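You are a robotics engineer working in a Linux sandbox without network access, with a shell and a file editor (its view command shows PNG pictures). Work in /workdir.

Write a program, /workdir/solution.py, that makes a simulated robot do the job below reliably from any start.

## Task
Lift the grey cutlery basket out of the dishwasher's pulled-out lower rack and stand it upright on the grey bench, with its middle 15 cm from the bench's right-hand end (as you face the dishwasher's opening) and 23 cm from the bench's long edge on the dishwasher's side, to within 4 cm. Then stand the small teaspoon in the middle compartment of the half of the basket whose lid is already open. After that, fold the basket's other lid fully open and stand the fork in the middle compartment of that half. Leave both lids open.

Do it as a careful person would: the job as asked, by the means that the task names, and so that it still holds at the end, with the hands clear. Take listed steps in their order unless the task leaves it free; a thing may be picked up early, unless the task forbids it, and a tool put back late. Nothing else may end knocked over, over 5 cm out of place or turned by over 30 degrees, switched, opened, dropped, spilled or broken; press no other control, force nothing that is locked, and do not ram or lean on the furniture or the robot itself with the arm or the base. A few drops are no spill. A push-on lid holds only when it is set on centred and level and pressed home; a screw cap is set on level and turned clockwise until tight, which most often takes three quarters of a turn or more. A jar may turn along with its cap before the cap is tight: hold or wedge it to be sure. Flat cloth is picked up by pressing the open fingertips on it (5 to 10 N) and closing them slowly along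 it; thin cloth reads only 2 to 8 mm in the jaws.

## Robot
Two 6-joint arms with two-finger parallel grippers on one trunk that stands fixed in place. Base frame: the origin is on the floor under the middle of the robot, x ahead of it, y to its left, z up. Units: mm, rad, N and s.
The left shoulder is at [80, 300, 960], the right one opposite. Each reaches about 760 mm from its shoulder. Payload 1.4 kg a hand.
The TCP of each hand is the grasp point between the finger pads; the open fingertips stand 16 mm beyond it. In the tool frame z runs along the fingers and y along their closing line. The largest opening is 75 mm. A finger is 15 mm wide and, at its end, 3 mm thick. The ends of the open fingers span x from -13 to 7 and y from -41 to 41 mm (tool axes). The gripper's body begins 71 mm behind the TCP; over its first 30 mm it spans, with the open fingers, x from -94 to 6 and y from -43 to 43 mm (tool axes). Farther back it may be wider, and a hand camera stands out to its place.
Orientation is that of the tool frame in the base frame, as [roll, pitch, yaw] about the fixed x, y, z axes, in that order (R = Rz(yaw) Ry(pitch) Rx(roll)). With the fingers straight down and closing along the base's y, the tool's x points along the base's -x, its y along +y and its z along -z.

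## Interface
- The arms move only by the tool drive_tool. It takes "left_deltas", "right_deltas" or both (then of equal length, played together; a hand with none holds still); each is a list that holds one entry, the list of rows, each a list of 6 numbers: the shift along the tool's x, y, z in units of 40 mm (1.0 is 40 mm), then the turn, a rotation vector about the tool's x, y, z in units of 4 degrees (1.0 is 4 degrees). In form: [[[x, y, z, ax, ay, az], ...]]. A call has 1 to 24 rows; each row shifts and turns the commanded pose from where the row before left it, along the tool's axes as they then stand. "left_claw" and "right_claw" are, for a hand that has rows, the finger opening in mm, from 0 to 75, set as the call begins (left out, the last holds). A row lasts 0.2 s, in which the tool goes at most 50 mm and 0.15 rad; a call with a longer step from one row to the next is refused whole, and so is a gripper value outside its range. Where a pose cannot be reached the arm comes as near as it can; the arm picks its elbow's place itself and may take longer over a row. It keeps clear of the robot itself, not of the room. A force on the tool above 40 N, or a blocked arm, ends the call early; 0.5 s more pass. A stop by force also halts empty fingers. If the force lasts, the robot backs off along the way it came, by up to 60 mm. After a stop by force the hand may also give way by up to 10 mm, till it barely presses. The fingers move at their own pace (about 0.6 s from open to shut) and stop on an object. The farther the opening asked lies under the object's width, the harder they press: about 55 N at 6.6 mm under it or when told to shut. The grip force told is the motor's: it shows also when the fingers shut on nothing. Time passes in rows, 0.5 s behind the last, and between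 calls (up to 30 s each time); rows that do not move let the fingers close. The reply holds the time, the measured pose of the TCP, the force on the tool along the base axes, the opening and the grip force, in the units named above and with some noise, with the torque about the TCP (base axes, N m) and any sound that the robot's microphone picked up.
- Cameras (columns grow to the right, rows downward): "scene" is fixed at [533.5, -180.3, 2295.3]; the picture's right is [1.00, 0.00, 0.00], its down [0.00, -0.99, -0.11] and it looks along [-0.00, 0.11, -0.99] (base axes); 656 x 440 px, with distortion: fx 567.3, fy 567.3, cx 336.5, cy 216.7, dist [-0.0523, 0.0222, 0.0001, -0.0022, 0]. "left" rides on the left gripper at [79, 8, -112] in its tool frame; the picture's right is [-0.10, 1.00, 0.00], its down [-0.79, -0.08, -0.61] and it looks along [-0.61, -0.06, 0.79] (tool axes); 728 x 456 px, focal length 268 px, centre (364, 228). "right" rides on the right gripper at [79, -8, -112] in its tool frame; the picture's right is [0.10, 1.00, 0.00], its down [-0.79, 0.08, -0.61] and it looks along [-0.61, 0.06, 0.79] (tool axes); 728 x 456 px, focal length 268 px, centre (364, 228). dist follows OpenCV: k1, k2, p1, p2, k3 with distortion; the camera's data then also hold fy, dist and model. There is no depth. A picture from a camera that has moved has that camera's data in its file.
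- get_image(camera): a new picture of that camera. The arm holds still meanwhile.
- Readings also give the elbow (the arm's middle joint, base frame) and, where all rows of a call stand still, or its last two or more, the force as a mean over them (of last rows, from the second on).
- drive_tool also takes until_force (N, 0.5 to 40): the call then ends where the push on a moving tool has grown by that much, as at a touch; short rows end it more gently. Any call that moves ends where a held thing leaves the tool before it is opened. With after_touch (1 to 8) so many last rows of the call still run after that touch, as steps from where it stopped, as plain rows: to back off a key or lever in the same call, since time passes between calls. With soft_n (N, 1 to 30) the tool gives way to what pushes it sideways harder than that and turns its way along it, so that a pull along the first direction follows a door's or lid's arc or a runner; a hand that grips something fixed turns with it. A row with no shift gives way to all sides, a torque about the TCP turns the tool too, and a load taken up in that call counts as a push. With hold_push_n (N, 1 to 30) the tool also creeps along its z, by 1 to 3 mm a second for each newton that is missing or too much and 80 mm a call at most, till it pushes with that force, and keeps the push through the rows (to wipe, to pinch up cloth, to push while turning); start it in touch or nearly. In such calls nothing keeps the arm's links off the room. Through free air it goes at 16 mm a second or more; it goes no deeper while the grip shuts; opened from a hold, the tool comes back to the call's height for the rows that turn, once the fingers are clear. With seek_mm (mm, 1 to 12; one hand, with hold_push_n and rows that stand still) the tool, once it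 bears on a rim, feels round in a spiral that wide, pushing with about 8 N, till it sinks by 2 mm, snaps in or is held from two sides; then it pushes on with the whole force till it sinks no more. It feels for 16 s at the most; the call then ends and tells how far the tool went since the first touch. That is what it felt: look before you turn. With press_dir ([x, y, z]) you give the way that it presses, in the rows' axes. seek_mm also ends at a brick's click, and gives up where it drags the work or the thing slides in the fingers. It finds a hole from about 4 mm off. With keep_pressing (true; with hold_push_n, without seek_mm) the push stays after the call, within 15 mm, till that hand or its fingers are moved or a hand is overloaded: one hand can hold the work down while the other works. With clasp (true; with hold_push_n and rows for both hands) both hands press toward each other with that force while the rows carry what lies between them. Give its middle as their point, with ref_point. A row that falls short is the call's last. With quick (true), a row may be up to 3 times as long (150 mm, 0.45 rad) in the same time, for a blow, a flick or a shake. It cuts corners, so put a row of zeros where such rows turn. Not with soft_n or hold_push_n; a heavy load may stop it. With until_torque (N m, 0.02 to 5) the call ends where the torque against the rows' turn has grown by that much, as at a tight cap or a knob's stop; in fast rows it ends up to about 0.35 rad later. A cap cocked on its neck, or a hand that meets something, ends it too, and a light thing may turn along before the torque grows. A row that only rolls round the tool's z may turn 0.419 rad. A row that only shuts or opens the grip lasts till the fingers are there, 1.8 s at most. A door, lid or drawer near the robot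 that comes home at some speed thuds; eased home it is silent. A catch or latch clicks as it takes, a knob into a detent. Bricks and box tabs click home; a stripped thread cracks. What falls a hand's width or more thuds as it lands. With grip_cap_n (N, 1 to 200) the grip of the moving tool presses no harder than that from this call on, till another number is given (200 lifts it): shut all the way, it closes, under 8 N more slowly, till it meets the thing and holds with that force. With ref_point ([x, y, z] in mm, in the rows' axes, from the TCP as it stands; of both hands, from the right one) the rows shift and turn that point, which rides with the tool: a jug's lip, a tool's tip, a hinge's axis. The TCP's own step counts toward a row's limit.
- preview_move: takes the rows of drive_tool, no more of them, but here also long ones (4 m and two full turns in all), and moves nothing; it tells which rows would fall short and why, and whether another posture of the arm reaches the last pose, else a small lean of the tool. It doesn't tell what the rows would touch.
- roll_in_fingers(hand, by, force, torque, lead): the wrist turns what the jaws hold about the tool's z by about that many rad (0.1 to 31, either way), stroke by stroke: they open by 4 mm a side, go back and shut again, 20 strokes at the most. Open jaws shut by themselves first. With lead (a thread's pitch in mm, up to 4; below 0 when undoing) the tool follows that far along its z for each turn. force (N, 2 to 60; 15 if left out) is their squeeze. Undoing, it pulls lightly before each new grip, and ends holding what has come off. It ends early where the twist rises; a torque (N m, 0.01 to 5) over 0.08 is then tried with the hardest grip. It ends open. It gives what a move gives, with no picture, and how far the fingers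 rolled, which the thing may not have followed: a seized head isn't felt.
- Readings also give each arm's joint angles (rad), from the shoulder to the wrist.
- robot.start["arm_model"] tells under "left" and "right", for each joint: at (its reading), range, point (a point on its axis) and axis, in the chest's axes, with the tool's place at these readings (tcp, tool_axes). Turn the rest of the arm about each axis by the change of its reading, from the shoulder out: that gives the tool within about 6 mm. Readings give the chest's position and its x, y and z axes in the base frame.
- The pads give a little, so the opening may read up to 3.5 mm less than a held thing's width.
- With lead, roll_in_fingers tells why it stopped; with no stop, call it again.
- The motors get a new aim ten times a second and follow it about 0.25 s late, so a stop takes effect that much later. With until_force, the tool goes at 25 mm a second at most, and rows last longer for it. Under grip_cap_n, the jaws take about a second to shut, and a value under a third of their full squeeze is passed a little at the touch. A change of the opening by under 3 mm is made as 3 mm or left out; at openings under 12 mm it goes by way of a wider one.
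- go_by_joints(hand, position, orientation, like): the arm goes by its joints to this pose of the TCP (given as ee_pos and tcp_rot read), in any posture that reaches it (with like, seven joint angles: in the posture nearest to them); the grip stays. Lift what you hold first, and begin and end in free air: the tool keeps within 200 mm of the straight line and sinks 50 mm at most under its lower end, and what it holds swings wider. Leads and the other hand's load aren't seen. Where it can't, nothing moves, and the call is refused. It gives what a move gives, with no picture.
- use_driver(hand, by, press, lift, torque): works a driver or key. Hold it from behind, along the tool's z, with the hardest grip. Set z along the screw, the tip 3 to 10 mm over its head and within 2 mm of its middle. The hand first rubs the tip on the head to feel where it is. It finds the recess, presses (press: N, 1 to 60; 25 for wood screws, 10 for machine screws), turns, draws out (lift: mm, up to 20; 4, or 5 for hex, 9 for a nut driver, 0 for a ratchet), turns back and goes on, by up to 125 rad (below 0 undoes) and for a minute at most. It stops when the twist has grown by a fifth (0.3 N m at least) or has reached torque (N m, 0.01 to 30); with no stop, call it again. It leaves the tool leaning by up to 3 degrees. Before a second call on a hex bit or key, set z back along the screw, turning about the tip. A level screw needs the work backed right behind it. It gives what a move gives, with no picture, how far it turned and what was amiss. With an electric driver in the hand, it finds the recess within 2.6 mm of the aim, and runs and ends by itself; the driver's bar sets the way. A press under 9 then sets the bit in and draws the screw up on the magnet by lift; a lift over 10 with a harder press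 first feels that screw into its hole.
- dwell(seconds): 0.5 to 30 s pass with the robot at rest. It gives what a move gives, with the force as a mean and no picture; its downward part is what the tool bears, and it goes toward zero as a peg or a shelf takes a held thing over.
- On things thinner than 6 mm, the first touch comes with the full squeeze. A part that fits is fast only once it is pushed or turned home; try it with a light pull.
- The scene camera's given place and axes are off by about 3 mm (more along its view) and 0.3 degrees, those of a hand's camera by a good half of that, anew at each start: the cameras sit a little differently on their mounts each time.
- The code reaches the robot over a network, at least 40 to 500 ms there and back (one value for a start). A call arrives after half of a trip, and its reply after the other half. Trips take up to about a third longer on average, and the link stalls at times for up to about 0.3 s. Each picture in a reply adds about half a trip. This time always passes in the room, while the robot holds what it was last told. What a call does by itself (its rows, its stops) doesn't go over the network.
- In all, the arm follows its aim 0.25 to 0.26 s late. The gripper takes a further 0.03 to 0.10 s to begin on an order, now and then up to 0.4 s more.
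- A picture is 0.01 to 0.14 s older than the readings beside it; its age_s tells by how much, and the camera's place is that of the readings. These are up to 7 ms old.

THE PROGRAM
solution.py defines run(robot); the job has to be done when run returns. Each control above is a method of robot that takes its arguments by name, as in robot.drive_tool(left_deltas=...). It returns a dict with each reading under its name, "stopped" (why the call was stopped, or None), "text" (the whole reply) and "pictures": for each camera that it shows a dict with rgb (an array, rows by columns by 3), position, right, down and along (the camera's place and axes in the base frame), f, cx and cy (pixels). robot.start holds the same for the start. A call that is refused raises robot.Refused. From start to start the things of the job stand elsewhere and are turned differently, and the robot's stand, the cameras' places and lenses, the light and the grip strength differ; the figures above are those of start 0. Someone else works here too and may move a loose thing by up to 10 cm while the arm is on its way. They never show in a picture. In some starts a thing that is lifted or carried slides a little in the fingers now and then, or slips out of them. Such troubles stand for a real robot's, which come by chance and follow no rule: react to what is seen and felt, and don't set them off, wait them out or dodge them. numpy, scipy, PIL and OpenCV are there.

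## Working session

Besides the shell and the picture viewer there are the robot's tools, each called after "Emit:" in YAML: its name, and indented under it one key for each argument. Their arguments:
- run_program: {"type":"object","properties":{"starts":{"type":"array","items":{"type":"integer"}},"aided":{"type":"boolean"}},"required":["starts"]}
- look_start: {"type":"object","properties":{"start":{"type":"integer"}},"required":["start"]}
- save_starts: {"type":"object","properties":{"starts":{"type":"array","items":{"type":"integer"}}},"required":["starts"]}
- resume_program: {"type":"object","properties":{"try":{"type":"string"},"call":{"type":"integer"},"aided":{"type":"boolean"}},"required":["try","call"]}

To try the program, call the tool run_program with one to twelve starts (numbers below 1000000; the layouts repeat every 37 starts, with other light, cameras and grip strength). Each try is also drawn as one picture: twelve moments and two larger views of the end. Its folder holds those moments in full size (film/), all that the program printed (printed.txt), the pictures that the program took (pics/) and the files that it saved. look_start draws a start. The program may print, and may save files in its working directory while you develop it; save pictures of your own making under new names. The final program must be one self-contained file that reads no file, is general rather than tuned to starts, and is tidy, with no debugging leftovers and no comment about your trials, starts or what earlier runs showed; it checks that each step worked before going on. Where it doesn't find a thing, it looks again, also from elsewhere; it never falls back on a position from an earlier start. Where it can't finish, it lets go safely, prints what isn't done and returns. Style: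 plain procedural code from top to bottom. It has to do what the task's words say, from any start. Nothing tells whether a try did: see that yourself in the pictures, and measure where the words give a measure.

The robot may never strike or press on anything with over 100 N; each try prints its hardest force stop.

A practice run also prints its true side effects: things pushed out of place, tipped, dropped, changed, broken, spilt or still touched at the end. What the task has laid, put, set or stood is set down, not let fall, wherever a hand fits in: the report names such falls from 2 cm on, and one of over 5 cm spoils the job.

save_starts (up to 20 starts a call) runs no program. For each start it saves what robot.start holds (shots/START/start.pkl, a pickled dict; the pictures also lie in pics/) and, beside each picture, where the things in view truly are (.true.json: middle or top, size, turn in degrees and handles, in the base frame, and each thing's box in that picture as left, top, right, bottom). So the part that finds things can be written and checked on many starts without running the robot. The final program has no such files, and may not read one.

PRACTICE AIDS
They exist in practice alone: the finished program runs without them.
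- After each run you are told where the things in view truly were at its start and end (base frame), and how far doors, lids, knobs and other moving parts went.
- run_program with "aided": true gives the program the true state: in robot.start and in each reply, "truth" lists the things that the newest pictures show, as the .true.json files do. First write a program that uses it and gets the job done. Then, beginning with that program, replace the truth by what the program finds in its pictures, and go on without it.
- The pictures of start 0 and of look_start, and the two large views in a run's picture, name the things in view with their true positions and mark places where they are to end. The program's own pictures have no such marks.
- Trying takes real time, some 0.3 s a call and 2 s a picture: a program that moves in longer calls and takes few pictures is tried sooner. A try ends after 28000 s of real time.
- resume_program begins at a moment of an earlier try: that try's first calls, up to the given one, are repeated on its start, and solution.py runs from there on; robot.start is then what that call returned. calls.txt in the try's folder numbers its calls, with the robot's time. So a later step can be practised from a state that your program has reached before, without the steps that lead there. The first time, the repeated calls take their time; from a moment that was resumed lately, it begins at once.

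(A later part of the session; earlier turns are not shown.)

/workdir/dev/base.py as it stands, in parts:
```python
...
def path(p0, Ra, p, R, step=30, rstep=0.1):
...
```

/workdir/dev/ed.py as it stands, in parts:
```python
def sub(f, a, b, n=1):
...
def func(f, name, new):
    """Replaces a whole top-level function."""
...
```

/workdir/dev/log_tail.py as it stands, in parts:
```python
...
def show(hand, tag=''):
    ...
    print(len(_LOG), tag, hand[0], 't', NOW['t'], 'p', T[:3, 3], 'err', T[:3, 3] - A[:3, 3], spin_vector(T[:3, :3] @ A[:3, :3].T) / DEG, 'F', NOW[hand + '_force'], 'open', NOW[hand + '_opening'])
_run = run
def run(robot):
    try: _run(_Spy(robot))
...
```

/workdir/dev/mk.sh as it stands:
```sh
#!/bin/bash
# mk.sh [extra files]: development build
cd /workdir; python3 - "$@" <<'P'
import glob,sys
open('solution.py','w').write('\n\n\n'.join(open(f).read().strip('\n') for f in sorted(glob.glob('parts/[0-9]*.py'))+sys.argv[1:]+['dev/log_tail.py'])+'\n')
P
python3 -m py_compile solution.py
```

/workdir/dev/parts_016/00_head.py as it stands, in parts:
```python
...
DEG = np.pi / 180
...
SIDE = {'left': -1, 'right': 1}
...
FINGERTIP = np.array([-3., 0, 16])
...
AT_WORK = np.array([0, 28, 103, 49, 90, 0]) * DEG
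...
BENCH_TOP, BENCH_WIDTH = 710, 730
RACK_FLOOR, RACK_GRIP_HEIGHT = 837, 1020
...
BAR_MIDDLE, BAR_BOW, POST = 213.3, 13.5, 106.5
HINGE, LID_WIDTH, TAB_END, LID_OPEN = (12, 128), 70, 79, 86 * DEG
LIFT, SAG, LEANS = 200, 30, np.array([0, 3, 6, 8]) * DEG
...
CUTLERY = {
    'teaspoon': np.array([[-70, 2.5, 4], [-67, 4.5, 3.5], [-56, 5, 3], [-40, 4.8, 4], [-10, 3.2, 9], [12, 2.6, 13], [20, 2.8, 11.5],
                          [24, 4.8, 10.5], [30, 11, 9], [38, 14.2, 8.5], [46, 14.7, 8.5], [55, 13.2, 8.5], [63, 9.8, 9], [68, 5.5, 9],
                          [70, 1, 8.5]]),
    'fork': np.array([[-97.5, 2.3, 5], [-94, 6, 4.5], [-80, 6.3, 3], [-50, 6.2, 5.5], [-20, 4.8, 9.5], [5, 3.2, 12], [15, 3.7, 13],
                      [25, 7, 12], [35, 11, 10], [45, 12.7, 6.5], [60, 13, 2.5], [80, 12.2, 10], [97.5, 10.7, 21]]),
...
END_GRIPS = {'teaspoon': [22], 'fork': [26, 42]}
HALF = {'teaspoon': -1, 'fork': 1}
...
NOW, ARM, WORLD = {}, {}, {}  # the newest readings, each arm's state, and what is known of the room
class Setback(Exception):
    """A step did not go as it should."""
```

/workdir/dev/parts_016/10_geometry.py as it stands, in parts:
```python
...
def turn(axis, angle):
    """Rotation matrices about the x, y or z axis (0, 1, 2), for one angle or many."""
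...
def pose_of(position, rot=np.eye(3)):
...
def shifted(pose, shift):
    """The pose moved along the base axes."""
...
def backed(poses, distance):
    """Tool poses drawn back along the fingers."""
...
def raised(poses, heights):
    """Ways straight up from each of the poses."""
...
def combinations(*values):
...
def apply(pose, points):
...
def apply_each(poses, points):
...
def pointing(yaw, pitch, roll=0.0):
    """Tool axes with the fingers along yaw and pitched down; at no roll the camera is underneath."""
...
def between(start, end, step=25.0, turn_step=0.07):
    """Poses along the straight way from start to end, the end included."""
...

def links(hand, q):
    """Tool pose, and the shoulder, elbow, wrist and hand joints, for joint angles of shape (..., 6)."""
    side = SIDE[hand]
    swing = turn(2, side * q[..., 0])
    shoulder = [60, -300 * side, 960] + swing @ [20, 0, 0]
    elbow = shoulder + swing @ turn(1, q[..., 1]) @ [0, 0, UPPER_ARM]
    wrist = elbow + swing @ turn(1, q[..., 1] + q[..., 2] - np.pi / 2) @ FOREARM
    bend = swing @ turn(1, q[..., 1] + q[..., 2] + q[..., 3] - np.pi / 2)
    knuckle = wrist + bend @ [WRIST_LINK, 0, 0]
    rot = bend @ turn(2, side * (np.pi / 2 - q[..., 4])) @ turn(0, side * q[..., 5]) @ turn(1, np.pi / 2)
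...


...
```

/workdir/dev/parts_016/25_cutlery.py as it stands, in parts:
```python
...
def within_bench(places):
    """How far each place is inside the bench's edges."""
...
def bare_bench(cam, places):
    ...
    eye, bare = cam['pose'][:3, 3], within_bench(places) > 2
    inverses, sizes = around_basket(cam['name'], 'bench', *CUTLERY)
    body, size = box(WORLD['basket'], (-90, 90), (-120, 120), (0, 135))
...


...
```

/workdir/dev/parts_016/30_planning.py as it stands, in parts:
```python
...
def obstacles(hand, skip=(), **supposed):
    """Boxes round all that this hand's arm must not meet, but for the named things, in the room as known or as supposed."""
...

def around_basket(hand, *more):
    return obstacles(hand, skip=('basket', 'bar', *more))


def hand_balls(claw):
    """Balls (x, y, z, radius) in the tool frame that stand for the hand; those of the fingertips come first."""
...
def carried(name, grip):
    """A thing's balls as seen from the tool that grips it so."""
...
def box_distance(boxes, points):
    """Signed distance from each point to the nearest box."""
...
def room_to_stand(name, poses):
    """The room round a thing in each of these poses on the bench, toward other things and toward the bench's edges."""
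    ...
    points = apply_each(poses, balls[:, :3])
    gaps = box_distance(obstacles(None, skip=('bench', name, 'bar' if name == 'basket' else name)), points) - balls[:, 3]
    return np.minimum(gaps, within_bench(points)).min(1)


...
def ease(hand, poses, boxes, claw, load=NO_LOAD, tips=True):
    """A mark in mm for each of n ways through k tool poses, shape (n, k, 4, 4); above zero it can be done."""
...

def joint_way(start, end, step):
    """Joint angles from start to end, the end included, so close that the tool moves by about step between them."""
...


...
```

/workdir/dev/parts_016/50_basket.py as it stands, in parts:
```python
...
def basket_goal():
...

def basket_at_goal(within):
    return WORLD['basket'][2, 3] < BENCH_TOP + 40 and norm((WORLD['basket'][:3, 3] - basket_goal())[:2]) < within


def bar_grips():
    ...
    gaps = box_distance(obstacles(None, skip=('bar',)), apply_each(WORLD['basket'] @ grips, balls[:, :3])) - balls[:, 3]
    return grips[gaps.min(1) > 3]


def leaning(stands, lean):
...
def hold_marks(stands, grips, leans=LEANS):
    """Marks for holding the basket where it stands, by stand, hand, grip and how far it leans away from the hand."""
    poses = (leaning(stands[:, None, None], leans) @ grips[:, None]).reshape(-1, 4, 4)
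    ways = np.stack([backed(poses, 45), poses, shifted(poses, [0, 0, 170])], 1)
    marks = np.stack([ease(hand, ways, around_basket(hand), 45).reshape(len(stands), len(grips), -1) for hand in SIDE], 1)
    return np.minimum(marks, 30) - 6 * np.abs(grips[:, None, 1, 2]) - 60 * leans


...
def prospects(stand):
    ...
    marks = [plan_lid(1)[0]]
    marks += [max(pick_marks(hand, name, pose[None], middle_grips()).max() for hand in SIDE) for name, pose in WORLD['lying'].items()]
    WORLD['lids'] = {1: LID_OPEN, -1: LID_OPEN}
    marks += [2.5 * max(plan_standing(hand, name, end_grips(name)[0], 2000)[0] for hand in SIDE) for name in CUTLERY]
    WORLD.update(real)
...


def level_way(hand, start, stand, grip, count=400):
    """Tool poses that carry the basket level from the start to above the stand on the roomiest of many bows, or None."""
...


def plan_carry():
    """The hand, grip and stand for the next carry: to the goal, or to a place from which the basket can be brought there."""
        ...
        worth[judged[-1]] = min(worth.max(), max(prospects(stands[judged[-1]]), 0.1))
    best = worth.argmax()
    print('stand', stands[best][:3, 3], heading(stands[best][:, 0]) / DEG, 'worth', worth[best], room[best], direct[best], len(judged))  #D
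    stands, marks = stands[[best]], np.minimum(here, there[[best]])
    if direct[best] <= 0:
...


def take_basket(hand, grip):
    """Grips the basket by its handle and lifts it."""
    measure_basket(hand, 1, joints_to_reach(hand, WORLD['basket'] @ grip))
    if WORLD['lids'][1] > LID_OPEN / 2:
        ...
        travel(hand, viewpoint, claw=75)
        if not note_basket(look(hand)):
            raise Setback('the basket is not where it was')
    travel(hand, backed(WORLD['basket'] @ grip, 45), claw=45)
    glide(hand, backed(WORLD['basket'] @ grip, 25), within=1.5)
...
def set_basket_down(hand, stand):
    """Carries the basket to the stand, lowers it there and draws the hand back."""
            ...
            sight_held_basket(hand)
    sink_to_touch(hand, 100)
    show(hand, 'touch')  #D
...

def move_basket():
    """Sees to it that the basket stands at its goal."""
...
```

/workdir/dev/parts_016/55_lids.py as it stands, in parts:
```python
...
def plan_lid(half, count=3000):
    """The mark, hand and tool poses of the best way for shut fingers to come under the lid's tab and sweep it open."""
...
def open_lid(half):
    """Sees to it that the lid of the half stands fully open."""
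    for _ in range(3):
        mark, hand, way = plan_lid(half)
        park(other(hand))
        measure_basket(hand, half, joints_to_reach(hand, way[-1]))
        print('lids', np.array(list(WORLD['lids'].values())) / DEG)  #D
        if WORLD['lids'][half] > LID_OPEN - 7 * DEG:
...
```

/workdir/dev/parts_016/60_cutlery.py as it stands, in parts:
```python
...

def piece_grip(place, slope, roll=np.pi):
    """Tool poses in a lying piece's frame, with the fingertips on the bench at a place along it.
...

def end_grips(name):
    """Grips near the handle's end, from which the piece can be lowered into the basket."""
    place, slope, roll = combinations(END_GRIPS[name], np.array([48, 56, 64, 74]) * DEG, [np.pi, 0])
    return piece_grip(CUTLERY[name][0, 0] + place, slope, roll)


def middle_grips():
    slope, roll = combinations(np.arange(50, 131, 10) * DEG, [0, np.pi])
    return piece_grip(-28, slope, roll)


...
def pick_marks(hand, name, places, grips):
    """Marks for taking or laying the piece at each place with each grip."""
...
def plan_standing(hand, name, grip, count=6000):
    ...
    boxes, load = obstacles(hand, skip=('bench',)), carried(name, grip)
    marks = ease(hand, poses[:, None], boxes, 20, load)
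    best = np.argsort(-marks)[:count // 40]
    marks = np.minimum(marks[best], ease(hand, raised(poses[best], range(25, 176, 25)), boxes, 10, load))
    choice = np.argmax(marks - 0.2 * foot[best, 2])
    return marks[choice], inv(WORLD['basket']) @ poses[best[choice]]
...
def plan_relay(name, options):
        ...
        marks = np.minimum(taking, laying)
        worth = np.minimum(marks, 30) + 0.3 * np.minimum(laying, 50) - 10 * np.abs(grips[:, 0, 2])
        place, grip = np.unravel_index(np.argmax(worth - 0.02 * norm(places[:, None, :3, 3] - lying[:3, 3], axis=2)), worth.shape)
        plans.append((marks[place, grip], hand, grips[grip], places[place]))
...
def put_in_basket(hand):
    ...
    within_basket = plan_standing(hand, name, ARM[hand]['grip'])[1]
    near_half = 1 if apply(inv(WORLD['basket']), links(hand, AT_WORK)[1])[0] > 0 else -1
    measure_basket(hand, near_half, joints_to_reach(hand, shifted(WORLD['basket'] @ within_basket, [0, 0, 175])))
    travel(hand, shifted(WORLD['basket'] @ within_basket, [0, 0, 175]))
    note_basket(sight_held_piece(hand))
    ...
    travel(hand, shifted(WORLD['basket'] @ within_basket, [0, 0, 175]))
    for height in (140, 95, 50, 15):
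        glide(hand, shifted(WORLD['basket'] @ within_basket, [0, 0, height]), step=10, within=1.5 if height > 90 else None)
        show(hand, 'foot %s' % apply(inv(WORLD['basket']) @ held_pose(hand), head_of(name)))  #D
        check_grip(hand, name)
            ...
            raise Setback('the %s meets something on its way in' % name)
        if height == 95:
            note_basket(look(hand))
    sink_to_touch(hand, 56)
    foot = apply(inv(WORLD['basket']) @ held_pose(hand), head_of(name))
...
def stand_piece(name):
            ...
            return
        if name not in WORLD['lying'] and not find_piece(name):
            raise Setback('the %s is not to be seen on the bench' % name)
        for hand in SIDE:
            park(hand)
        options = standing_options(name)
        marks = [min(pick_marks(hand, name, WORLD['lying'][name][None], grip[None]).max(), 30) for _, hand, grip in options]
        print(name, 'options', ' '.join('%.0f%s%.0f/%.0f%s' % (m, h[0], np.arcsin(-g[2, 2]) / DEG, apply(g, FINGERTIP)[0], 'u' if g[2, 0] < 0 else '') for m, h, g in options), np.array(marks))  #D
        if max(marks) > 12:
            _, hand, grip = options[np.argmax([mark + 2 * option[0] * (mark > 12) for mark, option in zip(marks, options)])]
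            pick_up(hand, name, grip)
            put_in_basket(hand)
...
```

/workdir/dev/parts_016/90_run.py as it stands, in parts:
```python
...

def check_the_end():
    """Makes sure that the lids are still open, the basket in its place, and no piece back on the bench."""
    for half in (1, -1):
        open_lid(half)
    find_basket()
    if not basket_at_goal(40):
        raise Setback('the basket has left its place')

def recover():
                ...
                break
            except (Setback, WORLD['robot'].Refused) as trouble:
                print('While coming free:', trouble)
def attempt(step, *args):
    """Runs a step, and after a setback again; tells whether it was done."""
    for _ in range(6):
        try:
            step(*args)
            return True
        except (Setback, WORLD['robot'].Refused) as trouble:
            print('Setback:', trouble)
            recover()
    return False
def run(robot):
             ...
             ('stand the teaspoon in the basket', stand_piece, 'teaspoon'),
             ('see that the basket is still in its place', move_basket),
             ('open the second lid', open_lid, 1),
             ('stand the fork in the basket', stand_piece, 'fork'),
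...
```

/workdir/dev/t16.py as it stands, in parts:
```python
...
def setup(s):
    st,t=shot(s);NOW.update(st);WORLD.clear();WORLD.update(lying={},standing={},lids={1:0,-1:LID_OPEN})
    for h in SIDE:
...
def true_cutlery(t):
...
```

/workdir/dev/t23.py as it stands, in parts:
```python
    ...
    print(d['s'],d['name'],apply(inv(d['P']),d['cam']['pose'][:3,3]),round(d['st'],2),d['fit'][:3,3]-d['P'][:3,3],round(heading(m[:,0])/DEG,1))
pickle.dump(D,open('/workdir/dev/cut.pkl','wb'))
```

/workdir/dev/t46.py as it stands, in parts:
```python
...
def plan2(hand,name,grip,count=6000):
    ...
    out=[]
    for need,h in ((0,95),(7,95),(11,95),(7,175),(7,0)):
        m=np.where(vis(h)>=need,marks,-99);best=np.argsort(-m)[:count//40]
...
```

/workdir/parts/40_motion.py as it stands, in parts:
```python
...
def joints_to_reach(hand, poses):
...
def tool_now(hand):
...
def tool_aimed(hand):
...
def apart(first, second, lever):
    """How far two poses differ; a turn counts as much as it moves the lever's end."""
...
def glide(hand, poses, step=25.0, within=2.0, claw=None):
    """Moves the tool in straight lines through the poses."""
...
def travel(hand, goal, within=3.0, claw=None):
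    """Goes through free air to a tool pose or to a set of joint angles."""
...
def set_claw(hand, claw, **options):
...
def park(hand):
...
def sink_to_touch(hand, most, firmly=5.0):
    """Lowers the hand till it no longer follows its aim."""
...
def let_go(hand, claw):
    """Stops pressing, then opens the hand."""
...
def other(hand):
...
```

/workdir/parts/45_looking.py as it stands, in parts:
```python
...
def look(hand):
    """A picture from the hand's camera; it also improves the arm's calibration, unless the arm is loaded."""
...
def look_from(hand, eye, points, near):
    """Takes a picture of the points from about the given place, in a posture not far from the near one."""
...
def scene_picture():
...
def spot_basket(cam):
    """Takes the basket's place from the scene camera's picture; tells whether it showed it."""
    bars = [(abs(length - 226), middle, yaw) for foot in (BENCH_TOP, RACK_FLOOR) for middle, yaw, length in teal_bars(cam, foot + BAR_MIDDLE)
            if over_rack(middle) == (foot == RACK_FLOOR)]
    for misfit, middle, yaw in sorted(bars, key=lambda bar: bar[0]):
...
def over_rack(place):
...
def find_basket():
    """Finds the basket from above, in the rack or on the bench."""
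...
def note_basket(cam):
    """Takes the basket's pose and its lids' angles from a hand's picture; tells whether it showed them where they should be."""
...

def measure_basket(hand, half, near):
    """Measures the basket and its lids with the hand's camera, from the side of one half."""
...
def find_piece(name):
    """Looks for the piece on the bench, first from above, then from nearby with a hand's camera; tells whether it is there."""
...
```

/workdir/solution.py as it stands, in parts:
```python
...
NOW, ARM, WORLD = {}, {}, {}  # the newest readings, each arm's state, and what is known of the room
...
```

View /workdir/view/a.png

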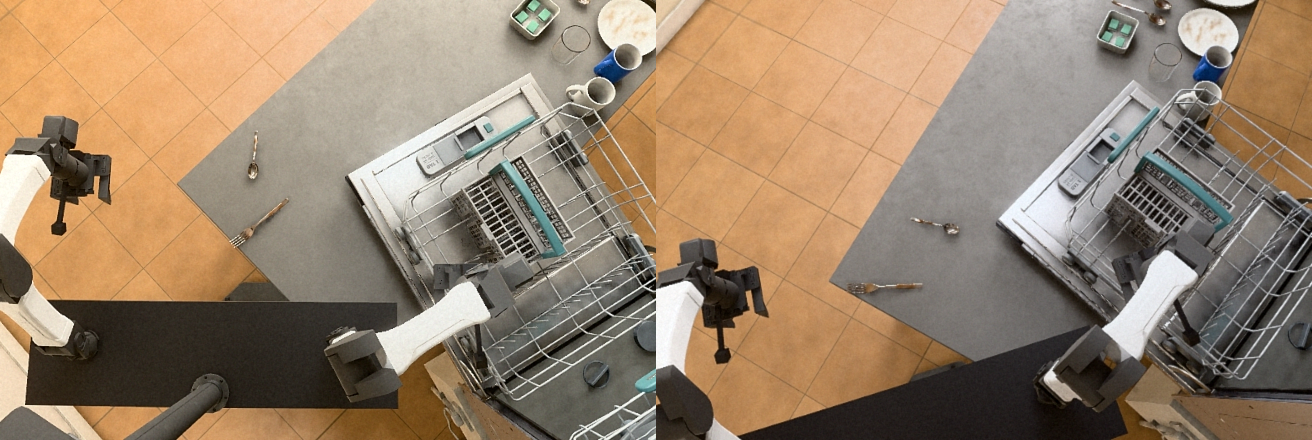

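```bash
cd /workdir && python3 - <<'E'
import sys;sys.path.insert(0,'/workdir/dev')
from ed import *
func('45','over_rack','''
def floor_under(place):
    """The height at which a basket would stand at the place; None over the dishwasher's door."""
    x, y, _ = apply(inv(WORLD['washer']), place)
    return BENCH_TOP if abs(x) > 300 or y > 138 else RACK_FLOOR if y < -40 else None
''')
sub('45',"if over_rack(middle) == (foot == RACK_FLOOR)]","if floor_under(middle) == foot]")
func('45','measure_basket','''
def confirm_basket(cam):
    """Like note_basket; where the basket is not in its place, sees from above where it is, and gives the step up."""
    if not note_basket(cam):
        spot_basket(scene_picture())
        raise Setback('the %s hand does not see the basket where it was' % cam['name'])


def measure_basket(hand, pose, half=None):
    """Measures the basket and its lids with the camera of a hand that is bound for the pose, from the side of one half."""
    half = half or np.sign(apply(inv(WORLD['basket']), links(hand, AT_WORK)[1])[0])
    corners = [(x, y, z) for x, z in ((0, 215), (half * 75, 128)) for y in (-115, 115)]
    eye = np.array([(200, 0, 300), (240, 50, 260), (180, -50, 370)])[WORLD['setbacks'] % 3] * [half, 1, 1]
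    confirm_basket(look_from(hand, apply(WORLD['basket'], eye), apply(WORLD['basket'], corners), joints_to_reach(hand, pose)))
''')

# planning
func('30','around_basket','''
def around_basket(hand, *more):
    return obstacles(hand, skip=('basket', 'bar', *WORLD['standing'], *more))
''')
sub('30',"""    gaps = box_distance(obstacles(None, skip=('bench', name, 'bar' if name == 'basket' else name)), points) - balls[:, 3]
    return np.minimum(gaps, within_bench(points)).min(1)""",
"""    boxes = around_basket(None, 'bench') if name == 'basket' else obstacles(None, skip=('bench', name))
    return np.minimum(box_distance(boxes, points) - balls[:, 3], within_bench(points)).min(1)""")
sub('10','''def links(hand, q):''','''def bows(start, end, count, spread):
    """Ways from start to end: the straight one, then ever more bowed ones; spread is for x, y, z and yaw."""
    straight = between(start, end, 20, 0.08)
    swell = np.sin(np.linspace(0, np.pi, len(straight) + 1)[1:])[:, None]
    bow = np.random.default_rng(0).normal(size=(count, 1, 4)) * spread * np.linspace(0, 1, count)[:, None, None] * swell
    return pose_of(straight[:, :3, 3] + bow[..., :3], turn(2, bow[..., 3]) @ straight[:, :3, :3])


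def links(hand, q):''')

# basket
func('50','level_way','''
def level_way(hand, start, stand, grip):
    """Tool poses that carry the basket level from the start to above the stand on the roomiest of many bows, or None."""
    ways = bows(start, shifted(stand @ grip, [0, 0, start[2, 3] - BENCH_TOP - BAR_MIDDLE]), 400, [105, 105, 45, 0.6])
    marks = ease(hand, ways[:, ::-3], around_basket(hand), 14, carried('basket', shifted(grip, [0, 0, SAG])))
    return ways[np.argmax(np.minimum(marks, 35) - np.linspace(0, 8, len(ways)))] if marks.max() > 4 else None
''')
sub('50',"""    return grips[gaps.min(1) > 3]
""","""    if gaps.min(1).max() < 3:
        raise Setback('the handle of the basket cannot be reached')
    return grips[gaps.min(1) >= 3]
""")
sub('50',"""    poses = (leaning(stands[:, None, None], leans) @ grips[:, None]).reshape(-1, 4, 4)
    ways = np.stack([backed(poses, 45), poses, shifted(poses, [0, 0, 170])], 1)
""","""    poses = leaning(stands[:, None, None], leans) @ grips[:, None]
    ways = np.stack([shifted(backed(poses, 45), np.outer(leans, [0, 0, -120])), poses, shifted(poses, [0, 0, 170])], 3).reshape(-1, 3, 4, 4)
""")
sub('50',"""    best = worth.argmax()
""","""    best = worth.argmax()
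    WORLD['stand'] = stands[best]
""")
sub('50',"measure_basket(hand, 1, joints_to_reach(hand, WORLD['basket'] @ grip))","measure_basket(hand, WORLD['basket'] @ grip, 1)")
sub('50',"""        if not note_basket(look(hand)):
            raise Setback('the basket is not where it was')
""","""        confirm_basket(look(hand))
""")
sub('50',"sink_to_touch(hand, 100)","sink_to_touch(hand, 100, 1.5)")
func('50','move_basket','''
def wall_grips():
    """Tool poses in the basket's frame that pinch the rim of an outer wall from above."""
    spots = [(x, y, np.pi / 2) for x in (-78.5, 78.5) for y in range(-90, 91, 15)]
    spots += [(x, y, 0) for x in range(-60, 61, 15) for y in (-110.5, 110.5)]
    spot, slope, roll = combinations(range(len(spots)), np.arange(50, 131, 10) * DEG, [0, np.pi])
    x, y, yaw = np.array(spots)[spot].T
    return pose_of(np.c_[x, y, 109 + 0 * x], pointing(yaw, slope, roll)) @ pose_of(-FINGERTIP)


def plan_slide():
    """The hand, the grip and the basket's poses for sliding it over the bench to its stand, or part of the way."""
    basket, grips = WORLD['basket'], wall_grips()
    ways = bows(basket, WORLD['stand'], 150, [45, 45, 0, 0.3])
    room = room_to_stand('basket', ways.reshape(-1, 4, 4)).reshape(len(ways), -1)
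    way = ways[np.argmax(np.minimum(room, 20).mean(1) + np.minimum(room.min(1), 20) - np.linspace(0, 6, len(ways)))]
    for count in range(len(way), 0, -1):
        tools, marks = np.concatenate([[basket], way[:count]]) @ grips[:, None], []
        for hand in SIDE:
            taking = ease(hand, np.stack([backed(tools[:, 0], back) for back in (0, 25, 50)], 1), obstacles(hand), 40)
            sliding = ease(hand, np.concatenate([tools, backed(tools[:, -1:], 50)], 1), around_basket(hand), 40)
            marks.append(np.minimum(np.minimum(2 * taking, sliding), 30))
        side, grip = np.unravel_index(np.argmax(marks - 8 * np.abs(grips[:, 2, 0])), np.shape(marks))
        print('slide', count, len(way), marks[side][grip], list(SIDE)[side], apply(grips[grip], FINGERTIP), grips[grip][:3, 2], 'room', room.min(1).max())  #D
        if marks[side][grip] > 8:
            return list(SIDE)[side], grips[grip], way[:count]
    raise Setback('there is no way to slide the basket to its place')


def slide_basket():
    """Pinches the basket's rim and slides it toward its stand."""
    hand, grip, way = plan_slide()
    from_above = WORLD['basket']
    measure_basket(hand, backed(from_above @ grip, 50))
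    travel(hand, backed(WORLD['basket'] @ grip, 50), claw=40)
    note_basket(look(hand))
    glide(hand, backed(WORLD['basket'] @ grip, 30), within=1.5)
    glide(hand, WORLD['basket'] @ grip, step=8)
    try:
        if not 0.8 < set_claw(hand, 0) < 12:
            raise Setback('the %s hand does not hold the rim of the basket' % hand)
        show(hand, 'rim')  #D
        way = shifted(way, (WORLD['basket'] - from_above)[:3, 3])
        glide(hand, way @ grip, step=8, within=3)
        show(hand, 'slid')  #D
        WORLD['basket'] = way[-1]
    finally:
        let_go(hand, 40)
        glide(hand, backed(tool_aimed(hand), 50), step=12, within=None)


def place_basket():
    """Sees to it that the basket stands at its goal."""
    for _ in range(5):
        find_basket()
        print('basket off by', (WORLD['basket'][:3, 3] - basket_goal()))  #D
        if WORLD['basket'][2, 3] > BENCH_TOP + 40:
            hand, grip, stand = plan_carry()
            take_basket(hand, grip)
            set_basket_down(hand, stand)
        elif apart(WORLD['basket'], WORLD['stand'], 110) > 15 + 5 * WORLD['setbacks'] or norm((WORLD['basket'][:3, 3] - basket_goal())[:2]) > 35:
            slide_basket()
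        else:
            return
    raise Setback('the basket does not stand at its place')
''')
func('50','basket_at_goal','')

# lids
sub('55',"""        mark, hand, way = plan_lid(half)
        park(other(hand))
        measure_basket(hand, half, joints_to_reach(hand, way[-1]))
""","""        place_basket()
        mark, hand, way = plan_lid(half)
        measure_basket(hand, way[-1], half)
""")

# cutlery
func('60','piece_grip','''
def piece_grips(places, slopes):
    """Tool poses in a lying piece's frame, with the fingertips and nothing else on the bench at places along it.

    The fingers point toward the head and down by the slopes.
    """
    place, slope, roll = combinations(places, np.array(slopes) * DEG, [np.pi, 0])
    grips = pose_of(np.c_[place, 0 * place, 7 * np.abs(np.cos(slope))], pointing(0 * slope, slope, roll)) @ pose_of(-FINGERTIP)
    balls = hand_balls(0)[16:]
    return grips[(apply_each(grips, balls[:, :3])[..., 2] - balls[:, 3]).min(1) > 3]
''')
func('60','end_grips','''
def end_grips(name):
    """Grips near the handle's end, from which the piece can be lowered into the basket."""
    return piece_grips(CUTLERY[name][0, 0] + END_GRIPS[name], [48, 56, 64, 74])
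''')
func('60','middle_grips','''
def middle_grips():
    return piece_grips([-28], [48, 56, 64, 74, 82, 90, 98, 106, 116, 124, 132])
''')
sub('60',"""    near_half = 1 if apply(inv(WORLD['basket']), links(hand, AT_WORK)[1])[0] > 0 else -1
    measure_basket(hand, near_half, joints_to_reach(hand, shifted(WORLD['basket'] @ within_basket, [0, 0, 175])))
""","""    measure_basket(hand, shifted(WORLD['basket'] @ within_basket, [0, 0, 175]))
""")
sub('60',"""        if name not in WORLD['lying'] and not find_piece(name):
            raise Setback('the %s is not to be seen on the bench' % name)
        for hand in SIDE:
            park(hand)
""","""        if name not in WORLD['lying'] and not find_piece(name):
            raise Setback('the %s is not to be seen on the bench' % name)
        place_basket()
""")
func('90','check_the_end','''
def check_the_end():
    """Makes sure that the lids are still open and the basket in its place."""
    for half in (1, -1):
        open_lid(half)
    place_basket()
''')
sub('90',"""    for _ in range(6):
        try:
            step(*args)
            return True
        except (Setback, WORLD['robot'].Refused) as trouble:
            print('Setback:', trouble)
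""","""    for WORLD['setbacks'] in range(6):
        try:
            step(*args)
            return True
        except Exception as trouble:
            print('Setback:', trouble)
            print(len(_LOG), '' if isinstance(trouble, Setback) else _tb.format_exc())  #D
""")
sub('90',"except (Setback, WORLD['robot'].Refused) as trouble:","except Exception as trouble:")
sub('90',"""             ('see that the basket is still in its place', move_basket),
""","")
sub('90',"move_basket","place_basket")
E
export OMP_NUM_THREADS=1 OPENBLAS_NUM_THREADS=1; cat > dev/t51.py <<'E'
from t16 import *
b=hand_balls(0)[16:]
for g in middle_grips(): print(round(np.arctan2(-g[2,2],g[0,2])/DEG),'u' if (g[:3,1]@[0,1,0])>0 else '', (apply(g,b[:,:3])[:,2]-b[:,3]).min().round(1), b[(apply(g,b[:,:3])[:,2]-b[:,3]).argmin()])
E
python3 dev/t51.py
```

```text
48 u 12.9 [ 5.  2. -5.  2.]
56  7.0 [-25.   2.  -5.   2.]
56 u 14.9 [ 5.  2. -5.  2.]
64  10.3 [-25.   2.  -5.   2.]
64 u 16.4 [ 5.  2. -5.  2.]
74  14.1 [-25.   2.  -5.   2.]
74 u 17.9 [ 5.  2. -5.  2.]
82  16.7 [-25.   2.  -5.   2.]
82 u 18.7 [ 5.  2. -5.  2.]
90  19.0 [-25.   2.  -5.   2.]
90 u 19.0 [ 5.  2. -5.  2.]
98  18.7 [ 5.  2. -5.  2.]
98 u 16.7 [-25.   2.  -5.   2.]
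106  17.9 [ 5.  2. -5.  2.]
106 u 14.1 [-25.   2.  -5.   2.]
116  16.4 [ 5.   7.7 -5.   2. ]
116 u 10.3 [-25.   2.  -5.   2.]
124  14.9 [ 5.  2. -5.  2.]
124 u 7.0 [-25.   2.  -5.   2.]
132  12.9 [ 5.  2. -5.  2.]
```

```bash
cd /workdir && export OMP_NUM_THREADS=1 OPENBLAS_NUM_THREADS=1; sed -i 's/((0,95),(7,95),(11,95),(7,175),(7,0))/((0,95),(7,95),(11,95),(7,130),(11,130),(7,175))/' dev/t46.py; sed -i "s/WORLD.update(lying={},standing={},lids={1:0,-1:LID_OPEN})/WORLD.update(lying={},standing={},setbacks=0,lids={1:0,-1:LID_OPEN})/" dev/t16.py; (python3 dev/t46.py 0 5 > /tmp/a.txt & python3 dev/t46.py 12 27 > /tmp/b.txt; wait); cat /tmp/a.txt /tmp/b.txt
```

```text
stand [332.6 -33.  710. ] -104.9 worth 15.960845947265625 21.579559326171875 22.5233912271078 10
carry right [-56.8  -5.    0. ] 1.0 6.0 [332.6 -33.  710. ] -104.9 22.5233912271078
0 teaspoon l48/-48u [5. 5. 5. 5. 5. 5.]
0 teaspoon l56/-48 [12. 12. 12. 12. 12. 12.]
0 teaspoon l64/-48 [11. 11. 11. 11. 11. 11.]
0 teaspoon l74/-48 [8. 8. 8. 8. 8. 8.]
0 fork l48/-72u [ 10.  10. -99.   9. -99.   0.]
0 fork l56/-72 [ 12.  12.   5.  12. -10. -99.]
0 fork l56/-72u [ 10.   7. -99.   6. -99. -99.]
0 fork l64/-72 [ 10.  10.  -0.   8. -99. -99.]
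0 fork l64/-72u [ 10.   3. -99. -99. -99. -99.]
0 fork l74/-72 [  5.   5.   1. -15. -99. -99.]
0 fork l48/-56u [ 10.  10. -99.  10. -99.   7.]
0 fork l56/-56 [10. 10.  5. 10. -8. -5.]
0 fork l56/-56u [ 10.  10. -99.   4. -99. -43.]
0 fork l64/-56 [  8.   8.   6.   8. -12. -99.]
0 fork l74/-56 [  6.   6.   6.   6. -22. -99.]
0 fork r48/-72u [10. 10. 10. 10. 10. 10.]
0 fork r56/-72 [13. 13. 13. 13. 13. -4.]
0 fork r56/-72u [ 10.  10.  10.  10.   3. -99.]
0 fork r64/-72 [ 13.  13.  13.  13.  12. -99.]
0 fork r64/-72u [ 10.  10.   4.   4. -99. -99.]
0 fork r74/-72 [ 12.  12.  12.  12.  -7. -99.]
0 fork r74/-72u [ 10.   9. -99. -99. -99. -99.]
0 fork r48/-56u [10. 10. 10. 10. 10. 10.]
0 fork r56/-56 [13. 13. 13. 13. 13. 12.]
0 fork r56/-56u [10. 10. 10. 10.  5. 10.]
0 fork r64/-56 [ 13.  13.  13.  13.  13. -14.]
0 fork r64/-56u [ 10.  10.  10.  10. -99. -99.]
0 fork r74/-56 [ 12.  12.  12.  12.  12. -99.]
0 fork r74/-56u [ 10.  10. -99. -99. -99. -99.]
stand [326.7 -68.6 710. ] -114.99999999999997 worth 15.960845947265625 17.524871826171875 22.19395077774842 12
carry right [-56.1  -9.9   0. ] 1.0 6.0 [326.7 -68.6 710. ] -114.99999999999997 22.19395077774842
5 teaspoon l48/-48u [5. 5. 5. 5. 5. 5.]
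5 teaspoon l56/-48 [12. 12. 12. 12. 12. 12.]
5 teaspoon l64/-48 [11. 11. 11. 11. 11. 11.]
5 teaspoon l74/-48 [8. 8. 8. 8. 8. 8.]
5 fork l48/-72u [  8.   8. -99.   8. -99.   6.]
5 fork l56/-72 [ 12.  12.   6.  12. -10. -99.]
5 fork l56/-72u [  6.   6. -99.   6. -99. -99.]
5 fork l64/-72 [ 10.  10.  -3.   8. -50. -99.]
5 fork l48/-56u [  8.   8. -45.   8. -99.   7.]
5 fork l56/-56 [10. 10.  2. 10. -5. -1.]
5 fork l64/-56 [  6.   6.  -0.   6.  -9. -99.]
5 fork r48/-72u [12. 12. 11. 12. 10. 11.]
5 fork r56/-72 [13. 13. 13. 13. 13. -2.]
5 fork r56/-72u [ 12.  12.  10.  11.   3. -99.]
5 fork r64/-72 [ 12.  12.  12.  12.  11. -99.]
5 fork r64/-72u [ 11.  11.   0.   4. -99. -99.]
5 fork r74/-72 [ 12.  12.  12.  11.  -6. -99.]
5 fork r74/-72u [ 11.   9. -99. -99. -99. -99.]
5 fork r48/-56u [11. 11. 11. 11. 10. 11.]
5 fork r56/-56 [13. 13. 13. 13. 13. 12.]
5 fork r56/-56u [11. 11. 10. 11.  4. 11.]
5 fork r64/-56 [12. 12. 12. 12. 12. -7.]
5 fork r64/-56u [ 11.  11.  10.  11. -99. -99.]
5 fork r74/-56 [ 12.  12.  12.  12.  12. -99.]
5 fork r74/-56u [ 10.  10. -99. -99. -99. -99.]
stand [378.7 -86.8 710. ] -104.9 worth 15.960845947265625 21.05517578125 23.04486083984375 8
carry right [-57.   0.   0.] 1.0 3.0 [378.7 -86.8 710. ] -104.9 23.04486083984375
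12 teaspoon l48/-48u [5. 5. 5. 5. 5. 5.]
12 teaspoon l56/-48 [12. 12. 12. 12. 12. 12.]
12 teaspoon l64/-48 [11. 11. 11. 11. 11. 11.]
12 teaspoon l74/-48 [8. 8. 8. 8. 8. 8.]
12 teaspoon r56/-48 [5. 5. 5. 5. 4. 5.]
12 fork l48/-72u [  5.   5. -99.   5. -99.  -3.]
12 fork l56/-72 [ 11.  11.   9.  11.  -8. -99.]
12 fork l64/-72 [ 11.  11.  10.   7. -49. -99.]
12 fork l74/-72 [ 11.  11.   8.  -8. -99. -99.]
12 fork l56/-56 [  9.   9.   9.   9.  -5. -10.]
12 fork l64/-56 [ 11.  11.  11.  10.  -5. -99.]
12 fork l74/-56 [ 11.  11.  11.   7.  -9. -99.]
12 fork r48/-72u [12. 12. 12. 12. 12. 12.]
12 fork r56/-72 [13. 13. 13. 13. 13. -4.]
12 fork r56/-72u [12. 12. 12. 12.  6.  7.]
12 fork r64/-72 [ 13.  13.  13.  13.  12. -99.]
12 fork r64/-72u [ 12.  12.  12.   4. -99. -99.]
12 fork r74/-72 [ 13.  13.  13.  12.  -7. -99.]
12 fork r74/-72u [ 12.   3. -99. -99. -99. -99.]
12 fork r48/-56u [12. 12. 12. 12. 12. 12.]
12 fork r56/-56 [13. 13. 13. 13. 13. 12.]
12 fork r56/-56u [12. 12. 12. 12. 12. 10.]
12 fork r64/-56 [ 13.  13.  13.  13.  13. -14.]
12 fork r64/-56u [ 12.  12.  12.  12. -11. -99.]
12 fork r74/-56 [ 13.  13.  13.  13.  13. -99.]
12 fork r74/-56u [ 12.  12.  -4. -99. -99. -99.]
stand [385.3 -35.8 710. ] -105.0 worth 15.960845947265625 23.95505085149847 23.55120849609375 11
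carry right [-57.   0.   0.] 1.0 6.0 [385.3 -35.8 710. ] -105.0 23.55120849609375
27 teaspoon l48/-48u [5. 5. 5. 5. 5. 5.]
27 teaspoon l56/-48 [12. 12. 12. 12. 12. 12.]
27 teaspoon l64/-48 [11. 11. 11. 11. 11. 11.]
27 teaspoon l74/-48 [8. 8. 8. 8. 8. 8.]
27 fork l48/-72u [  9.   9. -99.   9. -99.   6.]
27 fork l56/-72 [ 12.  12.  11.  12.  -5. -99.]
27 fork l56/-72u [  9.   7. -99.   5. -99. -99.]
27 fork l64/-72 [ 12.  12.  10.   8.  -9. -99.]
27 fork l64/-72u [  7.   3. -99. -99. -99. -99.]
27 fork l74/-72 [ 11.  11.   9.  -8. -99. -99.]
27 fork l48/-56u [  9.   9. -68.   9. -99.   9.]
27 fork l56/-56 [12. 12. 11. 12.  9.  6.]
27 fork l56/-56u [  9.   9. -99.   7. -99. -31.]
27 fork l64/-56 [ 11.  11.  11.  10.  -1. -99.]
27 fork l74/-56 [ 11.  11.  11.   9.  -8. -99.]
27 fork r48/-72u [11. 11. 11. 11. 10. 11.]
27 fork r56/-72 [13. 13. 13. 13. 13. -2.]
27 fork r56/-72u [ 10.  10.  10.  10.   5. -99.]
27 fork r64/-72 [ 13.  13.  13.  13.  12. -99.]
27 fork r64/-72u [ 10.  10.   4.   4. -99. -99.]
27 fork r74/-72 [ 13.  13.  13.  12.  -7. -99.]
27 fork r74/-72u [ 10.   9. -99. -99. -99. -99.]
27 fork r48/-56u [11. 11. 11. 11. 10. 11.]
27 fork r56/-56 [13. 13. 13. 13. 13. 12.]
27 fork r56/-56u [11. 11. 11. 11. 10. 10.]
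27 fork r64/-56 [13. 13. 13. 13. 13. -7.]
27 fork r64/-56u [ 10.  10.  10.  10. -99. -99.]
27 fork r74/-56 [ 13.  13.  13.  13.  13. -99.]
27 fork r74/-56u [ 10.  10. -89. -99. -99. -99.]
```

```bash
cd /workdir && python3 - <<'E'
import sys;sys.path.insert(0,'/workdir/dev')
from ed import *
sub('45','''def confirm_basket(cam):''','''def handle_in_view(hand, poses):
    """Whether the hand's camera sees about half of the basket's handle or more from each of the tool poses."""
    points = [(0, y, BAR_MIDDLE - BAR_BOW * (y / POST) ** 2) for y in range(-100, 101, 20)]
    points += [(0, y, z) for y in (-POST, POST) for z in (150, 175)]
    x, y, z = np.moveaxis(apply_each(inv(poses @ ARM[hand]['mount']) @ WORLD['basket'], np.array(points)), -1, 0)
    return ((np.abs(x) < 1.3 * z) & (-0.82 * z < y) & (y < -0.05 * z)).sum(1) >= 7


def confirm_basket(cam):''')
sub('60',"""    marks = ease(hand, poses[:, None], boxes, 20, load)
    best = np.argsort(-marks)[:count // 40]
    marks = np.minimum(marks[best], ease(hand, raised(poses[best], range(25, 176, 25)), boxes, 10, load))
""","""    marks, blind = ease(hand, poses[:, None], boxes, 20, load), 4 * ~handle_in_view(hand, shifted(poses, [0, 0, 130]))
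    best = np.argsort(blind - marks)[:count // 40]
    marks = np.minimum(marks[best], ease(hand, raised(poses[best], range(25, 176, 25)), boxes, 10, load)) - blind[best]
""")
sub('60',"""    for height in (140, 95, 50, 15):
        glide(hand, shifted(WORLD['basket'] @ within_basket, [0, 0, height]), step=10, within=1.5 if height > 90 else None)
""","""    glide(hand, shifted(WORLD['basket'] @ within_basket, [0, 0, 130]), step=12)
    if handle_in_view(hand, tool_now(hand)[None])[0]:
        confirm_basket(look(hand))
    for height in (125, 90, 50, 15):
        glide(hand, shifted(WORLD['basket'] @ within_basket, [0, 0, height]), step=10, within=1.5 if height > 50 else None)
""")
sub('60',"""        if height == 95:
            note_basket(look(hand))
""","")
sub('60',"""            _, hand, grip = options[np.argmax([mark + 2 * option[0] * (mark > 12) for mark, option in zip(marks, options)])]
""","""            worth = marks + 2 * np.array([option[0] for option in options]) + whim(len(options))
            _, hand, grip = options[np.argmax(worth + 100 * (marks > 12))]
""")
sub('60',"""        marks = [min(pick_marks(hand, name, WORLD['lying'][name][None], grip[None]).max(), 30) for _, hand, grip in options]
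""","""        marks = np.minimum([pick_marks(hand, name, WORLD['lying'][name][None], grip[None]).max() for _, hand, grip in options], 30)
""")
sub('60',"- 10 * np.abs(grips[:, 0, 2])\n","- 10 * np.abs(grips[:, 0, 2]) + whim(len(grips))\n")
sub('30','''def joint_way(start, end, step):''','''def whim(count):
    """Random additions to marks, which grow with each setback so that a choice that failed is not made for ever."""
    return np.random.default_rng(WORLD['setbacks']).normal(size=count) * min(2 * WORLD['setbacks'], 6)


def joint_way(start, end, step):''')
sub('90',"""    for WORLD['setbacks'] in range(6):
        try:
""","""    for setbacks in range(10):
        WORLD['setbacks'] = setbacks
        try:
""")
E
export OMP_NUM_THREADS=1 OPENBLAS_NUM_THREADS=1; cat > dev/t52.py <<'E'
from t16 import *
for s in map(int,sys.argv[1:]):
    t=setup(s);true_cutlery(t);hand,grip,stand=plan_carry();S=WORLD['stand'];R=np.random.default_rng(s);L=dict(WORLD['lying'])
    for stage in range(4):
        WORLD['lids']={1:LID_OPEN*(stage>1),-1:LID_OPEN};WORLD['standing']=dict(list(HALF.items())[:(stage+1)//2]);WORLD['lying']={n:p for n,p in L.items() if n not in WORLD['standing']}
        for k in range(3):
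            while True:
                d=R.uniform(-100,100,3)*[1,1,0];B=shifted(S,d);WORLD['basket']=B
                if 40<norm(d)<100 and room_to_stand('basket',B[None])[0]>-3: break
            t0=time.time();print(s,'stage',stage,d,end=' ')
            try: plan_slide()
            except Setback as e: print(e)
            print('    %.1fs'%(time.time()-t0))
E
(python3 dev/t52.py 0 5 > /tmp/a.txt 2>&1 & python3 dev/t52.py 12 27 > /tmp/b.txt 2>&1; wait); cat /tmp/a.txt /tmp/b.txt | paste - - | cut -c1-200
```

```text
stand [332.6 -33.  710. ] -104.9 worth 15.960845947265625 21.579559326171875 22.5233912271078 10	carry right [-56.8  -5.    0. ] 1.0 6.0 [332.6 -33.  710. ] -104.9 22.5233912271078
0 stage 0 [21.3 45.9  0. ] slide 3 3 25.25457763671875 right [-78.5 -60.  109. ] [ 0.  0. -1.] room 21.579559326171875	    0.1s
0 stage 0 [-2.8 77.9  0. ] slide 4 4 25.254592895507812 right [-78.5 -45.  109. ] [ 0.  0. -1.] room 21.579559326171875	    0.1s
0 stage 0 [-19.1 -60.3  -0. ] slide 4 4 25.254581451416016 right [-78.5  30.  109. ] [ 0.  0. -1.] room 18.62579345703125	    0.1s
0 stage 1 [-11.9  90.9  -0. ] slide 5 5 14.81778335571289 left [-78.5  90.  109. ] [ 0.   0.3 -0.9] room 21.579559326171875	    0.2s
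0 stage 1 [-17.1  46.9   0. ] slide 3 3 14.439088821411133 right [ -45.  -110.5  109. ] [ 0.  0. -1.] room 21.579559326171875	    0.1s
0 stage 1 [ 12.4 -48.2  -0. ] slide 3 3 17.040912628173828 right [ -30.  -110.5  109. ] [ 0.2  0.  -1. ] room 16.37628173828125	    0.1s
0 stage 2 [-17.4  63.6   0. ] slide 4 4 25.07574462890625 left [ 78.5 -75.  109. ] [ 0.  0. -1.] room 21.579559326171875	    0.1s
0 stage 2 [18.8 69.7 -0. ] slide 4 4 25.07574462890625 left [ 78.5 -75.  109. ] [ 0.  0. -1.] room 21.579559326171875	    0.1s
0 stage 2 [-18.7  82.   -0. ] slide 5 5 25.07574462890625 left [ 78.5 -75.  109. ] [ 0.  0. -1.] room 21.52920330160805	    0.1s
0 stage 3 [-2.2 95.3  0. ] slide 5 5 14.81778335571289 left [-78.5  90.  109. ] [ 0.   0.3 -0.9] room 21.579559326171875	    0.1s
0 stage 3 [34.  42.9 -0. ] slide 3 3 14.439088821411133 right [ -45.  -110.5  109. ] [ 0.  0. -1.] room 21.579559326171875	    0.1s
0 stage 3 [-20.9  82.1   0. ] slide 5 5 14.817754745483398 left [-78.5  90.  109. ] [ 0.   0.3 -0.9] room 19.776798671307603	    0.2s
stand [326.7 -68.6 710. ] -114.99999999999997 worth 15.960845947265625 17.524871826171875 22.19395077774842 12	carry right [-56.1  -9.9   0. ] 1.0 6.0 [326.7 -68.6 710. ] -114.99999999999997 22.193950
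5 stage 0 [-18.3 -90.9  -0. ] slide 5 5 25.075775146484375 right [-78.5   0.  109. ] [ 0.  0. -1.] room 12.06732177734375	    0.2s
5 stage 0 [-13.   94.8   0. ] slide 5 5 25.254547119140625 right [-78.5 -45.  109. ] [ 0.  0. -1.] room 17.524871826171875	    0.2s
5 stage 0 [35.8 74.  -0. ] slide 5 5 25.254547119140625 right [-78.5 -60.  109. ] [ 0.  0. -1.] room 17.524871826171875	    0.1s
5 stage 1 [-12.7 -59.3  -0. ] slide 4 4 16.466154098510742 right [ -30.  -110.5  109. ] [ 0.2  0.  -1. ] room 14.602783203125	    0.1s
5 stage 1 [-20.1  87.3   0. ] slide 5 5 14.439088821411133 right [ -45.  -110.5  109. ] [ 0.  0. -1.] room 17.524871826171875	    0.2s
5 stage 1 [-4.1 91.7 -0. ] slide 5 5 14.439088821411133 right [ -45.  -110.5  109. ] [ 0.  0. -1.] room 17.524871826171875	    0.2s
5 stage 2 [26.3 87.   0. ] slide 5 5 25.254592895507812 right [ 78.5 -30.  109. ] [ 0.  0. -1.] room 17.524871826171875	    0.2s
5 stage 2 [36.1 57.1  0. ] slide 4 4 25.075775146484375 right [ 78.5  15.  109. ] [ 0.  0. -1.] room 17.524871826171875	    0.2s
5 stage 2 [ 1.  45.1  0. ] slide 3 3 25.254562377929688 right [ 78.5 -30.  109. ] [ 0.  0. -1.] room 17.524871826171875	    0.1s
5 stage 3 [-11.3 -47.7  -0. ] slide 3 3 17.0408935546875 right [ -30.  -110.5  109. ] [ 0.2  0.  -1. ] room 17.524871826171875	    0.1s
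5 stage 3 [-20.8  56.3  -0. ] slide 4 4 14.439088821411133 right [ -45.  -110.5  109. ] [ 0.  0. -1.] room 17.524871826171875	    0.1s
5 stage 3 [-11.6 -95.   -0. ] slide 5 5 8.780588150024414 left [-78.5 -90.  109. ] [ 0.   0.2 -1. ] room 12.363736551222843	    0.1s
stand [378.7 -86.8 710. ] -104.9 worth 15.960845947265625 21.05517578125 23.04486083984375 8	carry right [-57.   0.   0.] 1.0 3.0 [378.7 -86.8 710. ] -104.9 23.04486083984375
12 stage 0 [  4.3 -75.7  -0. ] slide 4 4 25.075775146484375 right [-78.5 -60.  109. ] [ 0.  0. -1.] room 12.407318115234375	    0.1s
12 stage 0 [-3.  70.8  0. ] slide 4 4 25.075782775878906 left [-78.5 -75.  109. ] [ 0.  0. -1.] room 17.240020751953125	    0.1s
12 stage 0 [15.2 96.2 -0. ] slide 5 5 25.075790405273438 left [-78.5 -60.  109. ] [ 0.  0. -1.] room 11.081207275390625	    0.1s
12 stage 1 [24.7 43.   0. ] slide 3 3 14.439058303833008 right [ -45.  -110.5  109. ] [ 0.  0. -1.] room 21.05517578125	    0.1s
12 stage 1 [-5.9 74.5 -0. ] slide 4 4 14.439088821411133 right [ -45.  -110.5  109. ] [ 0.  0. -1.] room 21.05517578125	    0.1s
12 stage 1 [-3.1 85.2 -0. ] slide 5 5 14.439088821411133 right [ -45.  -110.5  109. ] [ 0.  0. -1.] room 21.05517578125	    0.1s
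12 stage 2 [-1.2 92.9  0. ] slide 5 5 25.07574462890625 right [ 78.5 -15.  109. ] [ 0.  0. -1.] room 21.05517578125	    0.1s
12 stage 2 [-21.9  92.8  -0. ] slide 5 5 25.075775146484375 right [ 78.5 -60.  109. ] [ 0.  0. -1.] room 19.036303780349527	    0.1s
12 stage 2 [ 13.9 -39.6   0. ] slide 3 3 25.07575225830078 right [ 78.5 -15.  109. ] [ 0.  0. -1.] room 16.378814697265625	    0.1s
12 stage 3 [-18.4 -56.6  -0. ] slide 3 3 17.040908813476562 right [ -30.  -110.5  109. ] [ 0.2  0.  -1. ] room 19.971410650662705	    0.1s
12 stage 3 [  4.4 -73.2  -0. ] slide 4 4 17.0408935546875 right [ -30.  -110.5  109. ] [ 0.2  0.  -1. ] room 12.822418212890625	    0.1s
12 stage 3 [-3.8 97.2 -0. ] slide 5 5 14.439088821411133 right [ -45.  -110.5  109. ] [ 0.  0. -1.] room 21.05517578125	    0.1s
stand [385.3 -35.8 710. ] -105.0 worth 15.960845947265625 23.95505085149847 23.55120849609375 11	carry right [-57.   0.   0.] 1.0 6.0 [385.3 -35.8 710. ] -105.0 23.55120849609375
27 stage 0 [22.2 47.5 -0. ] slide 3 3 25.254581451416016 right [-78.5 -60.  109. ] [ 0.  0. -1.] room 23.95505085149847	    0.1s
27 stage 0 [47.6 70.8 -0. ] slide 5 5 25.075775146484375 left [-78.5 -60.  109. ] [ 0.  0. -1.] room 20.98471458843011	    0.1s
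27 stage 0 [-23.7  71.1  -0. ] slide 4 4 25.254554748535156 right [-78.5 -60.  109. ] [ 0.  0. -1.] room 21.15929832600125	    0.1s
27 stage 1 [-10.4  48.1   0. ] slide 3 3 14.439088821411133 right [ -45.  -110.5  109. ] [ 0.  0. -1.] room 23.95505085149847	    0.1s
27 stage 1 [-15.1  40.1   0. ] slide 3 3 14.439088821411133 right [ -45.  -110.5  109. ] [ 0.  0. -1.] room 23.95505085149847	    0.1s
27 stage 1 [-0.3 41.   0. ] slide 3 3 14.439058303833008 right [ -45.  -110.5  109. ] [ 0.  0. -1.] room 23.95505085149847	    0.1s
27 stage 2 [-21.6 -74.2   0. ] slide 4 4 25.075782775878906 right [ 78.5 -30.  109. ] [ 0.  0. -1.] room 22.474373516573394	    0.1s
27 stage 2 [ -6.1 -75.2  -0. ] slide 4 4 25.075767517089844 right [ 78.5 -15.  109. ] [ 0.  0. -1.] room 19.8757472625544	    0.1s
27 stage 2 [-5.8 79.2 -0. ] slide 4 4 25.075775146484375 right [ 78.5 -30.  109. ] [ 0.  0. -1.] room 23.95505085149847	    0.1s
27 stage 3 [ -2.3 -58.3   0. ] slide 3 3 14.439088821411133 right [ -45.  -110.5  109. ] [ 0.  0. -1.] room 23.192274363438287	    0.1s
27 stage 3 [27.  95.4  0. ] slide 5 5 14.81778335571289 left [-78.5  90.  109. ] [ 0.   0.3 -0.9] room 23.95505085149847	    0.1s
27 stage 3 [44.3 52.8 -0. ] slide 4 4 14.817811965942383 left [-78.5  90.  109. ] [ 0.   0.3 -0.9] room 23.95505085149847	    0.1s
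```

```bash
cd /workdir && python3 - <<'E'
import sys;sys.path.insert(0,'/workdir/dev')
from ed import *
sub('90',"""            print(len(_LOG), '' if isinstance(trouble, Setback) else _tb.format_exc())  #D
""","""            _note(trouble)  #D
""")
s=open('/workdir/dev/log_tail.py').read()
s=s.replace("_run = run\n","""_SEEN = []
def _note(trouble):
    print('   at call', len(_LOG), 't', NOW['t'], [f.name for f in _tb.extract_tb(trouble.__traceback__)][1:])
    _SEEN.append(str(trouble)[:32])
    if not isinstance(trouble, (Setback, WORLD['robot'].Refused)) or _SEEN.count(_SEEN[-1]) >= 5: raise trouble
_run = run
""")
open('/workdir/dev/log_tail.py','w').write(s)
E
dev/mk.sh; python3 -m pyflakes solution.py 2>/dev/null | head
```

```text
(no output)
```

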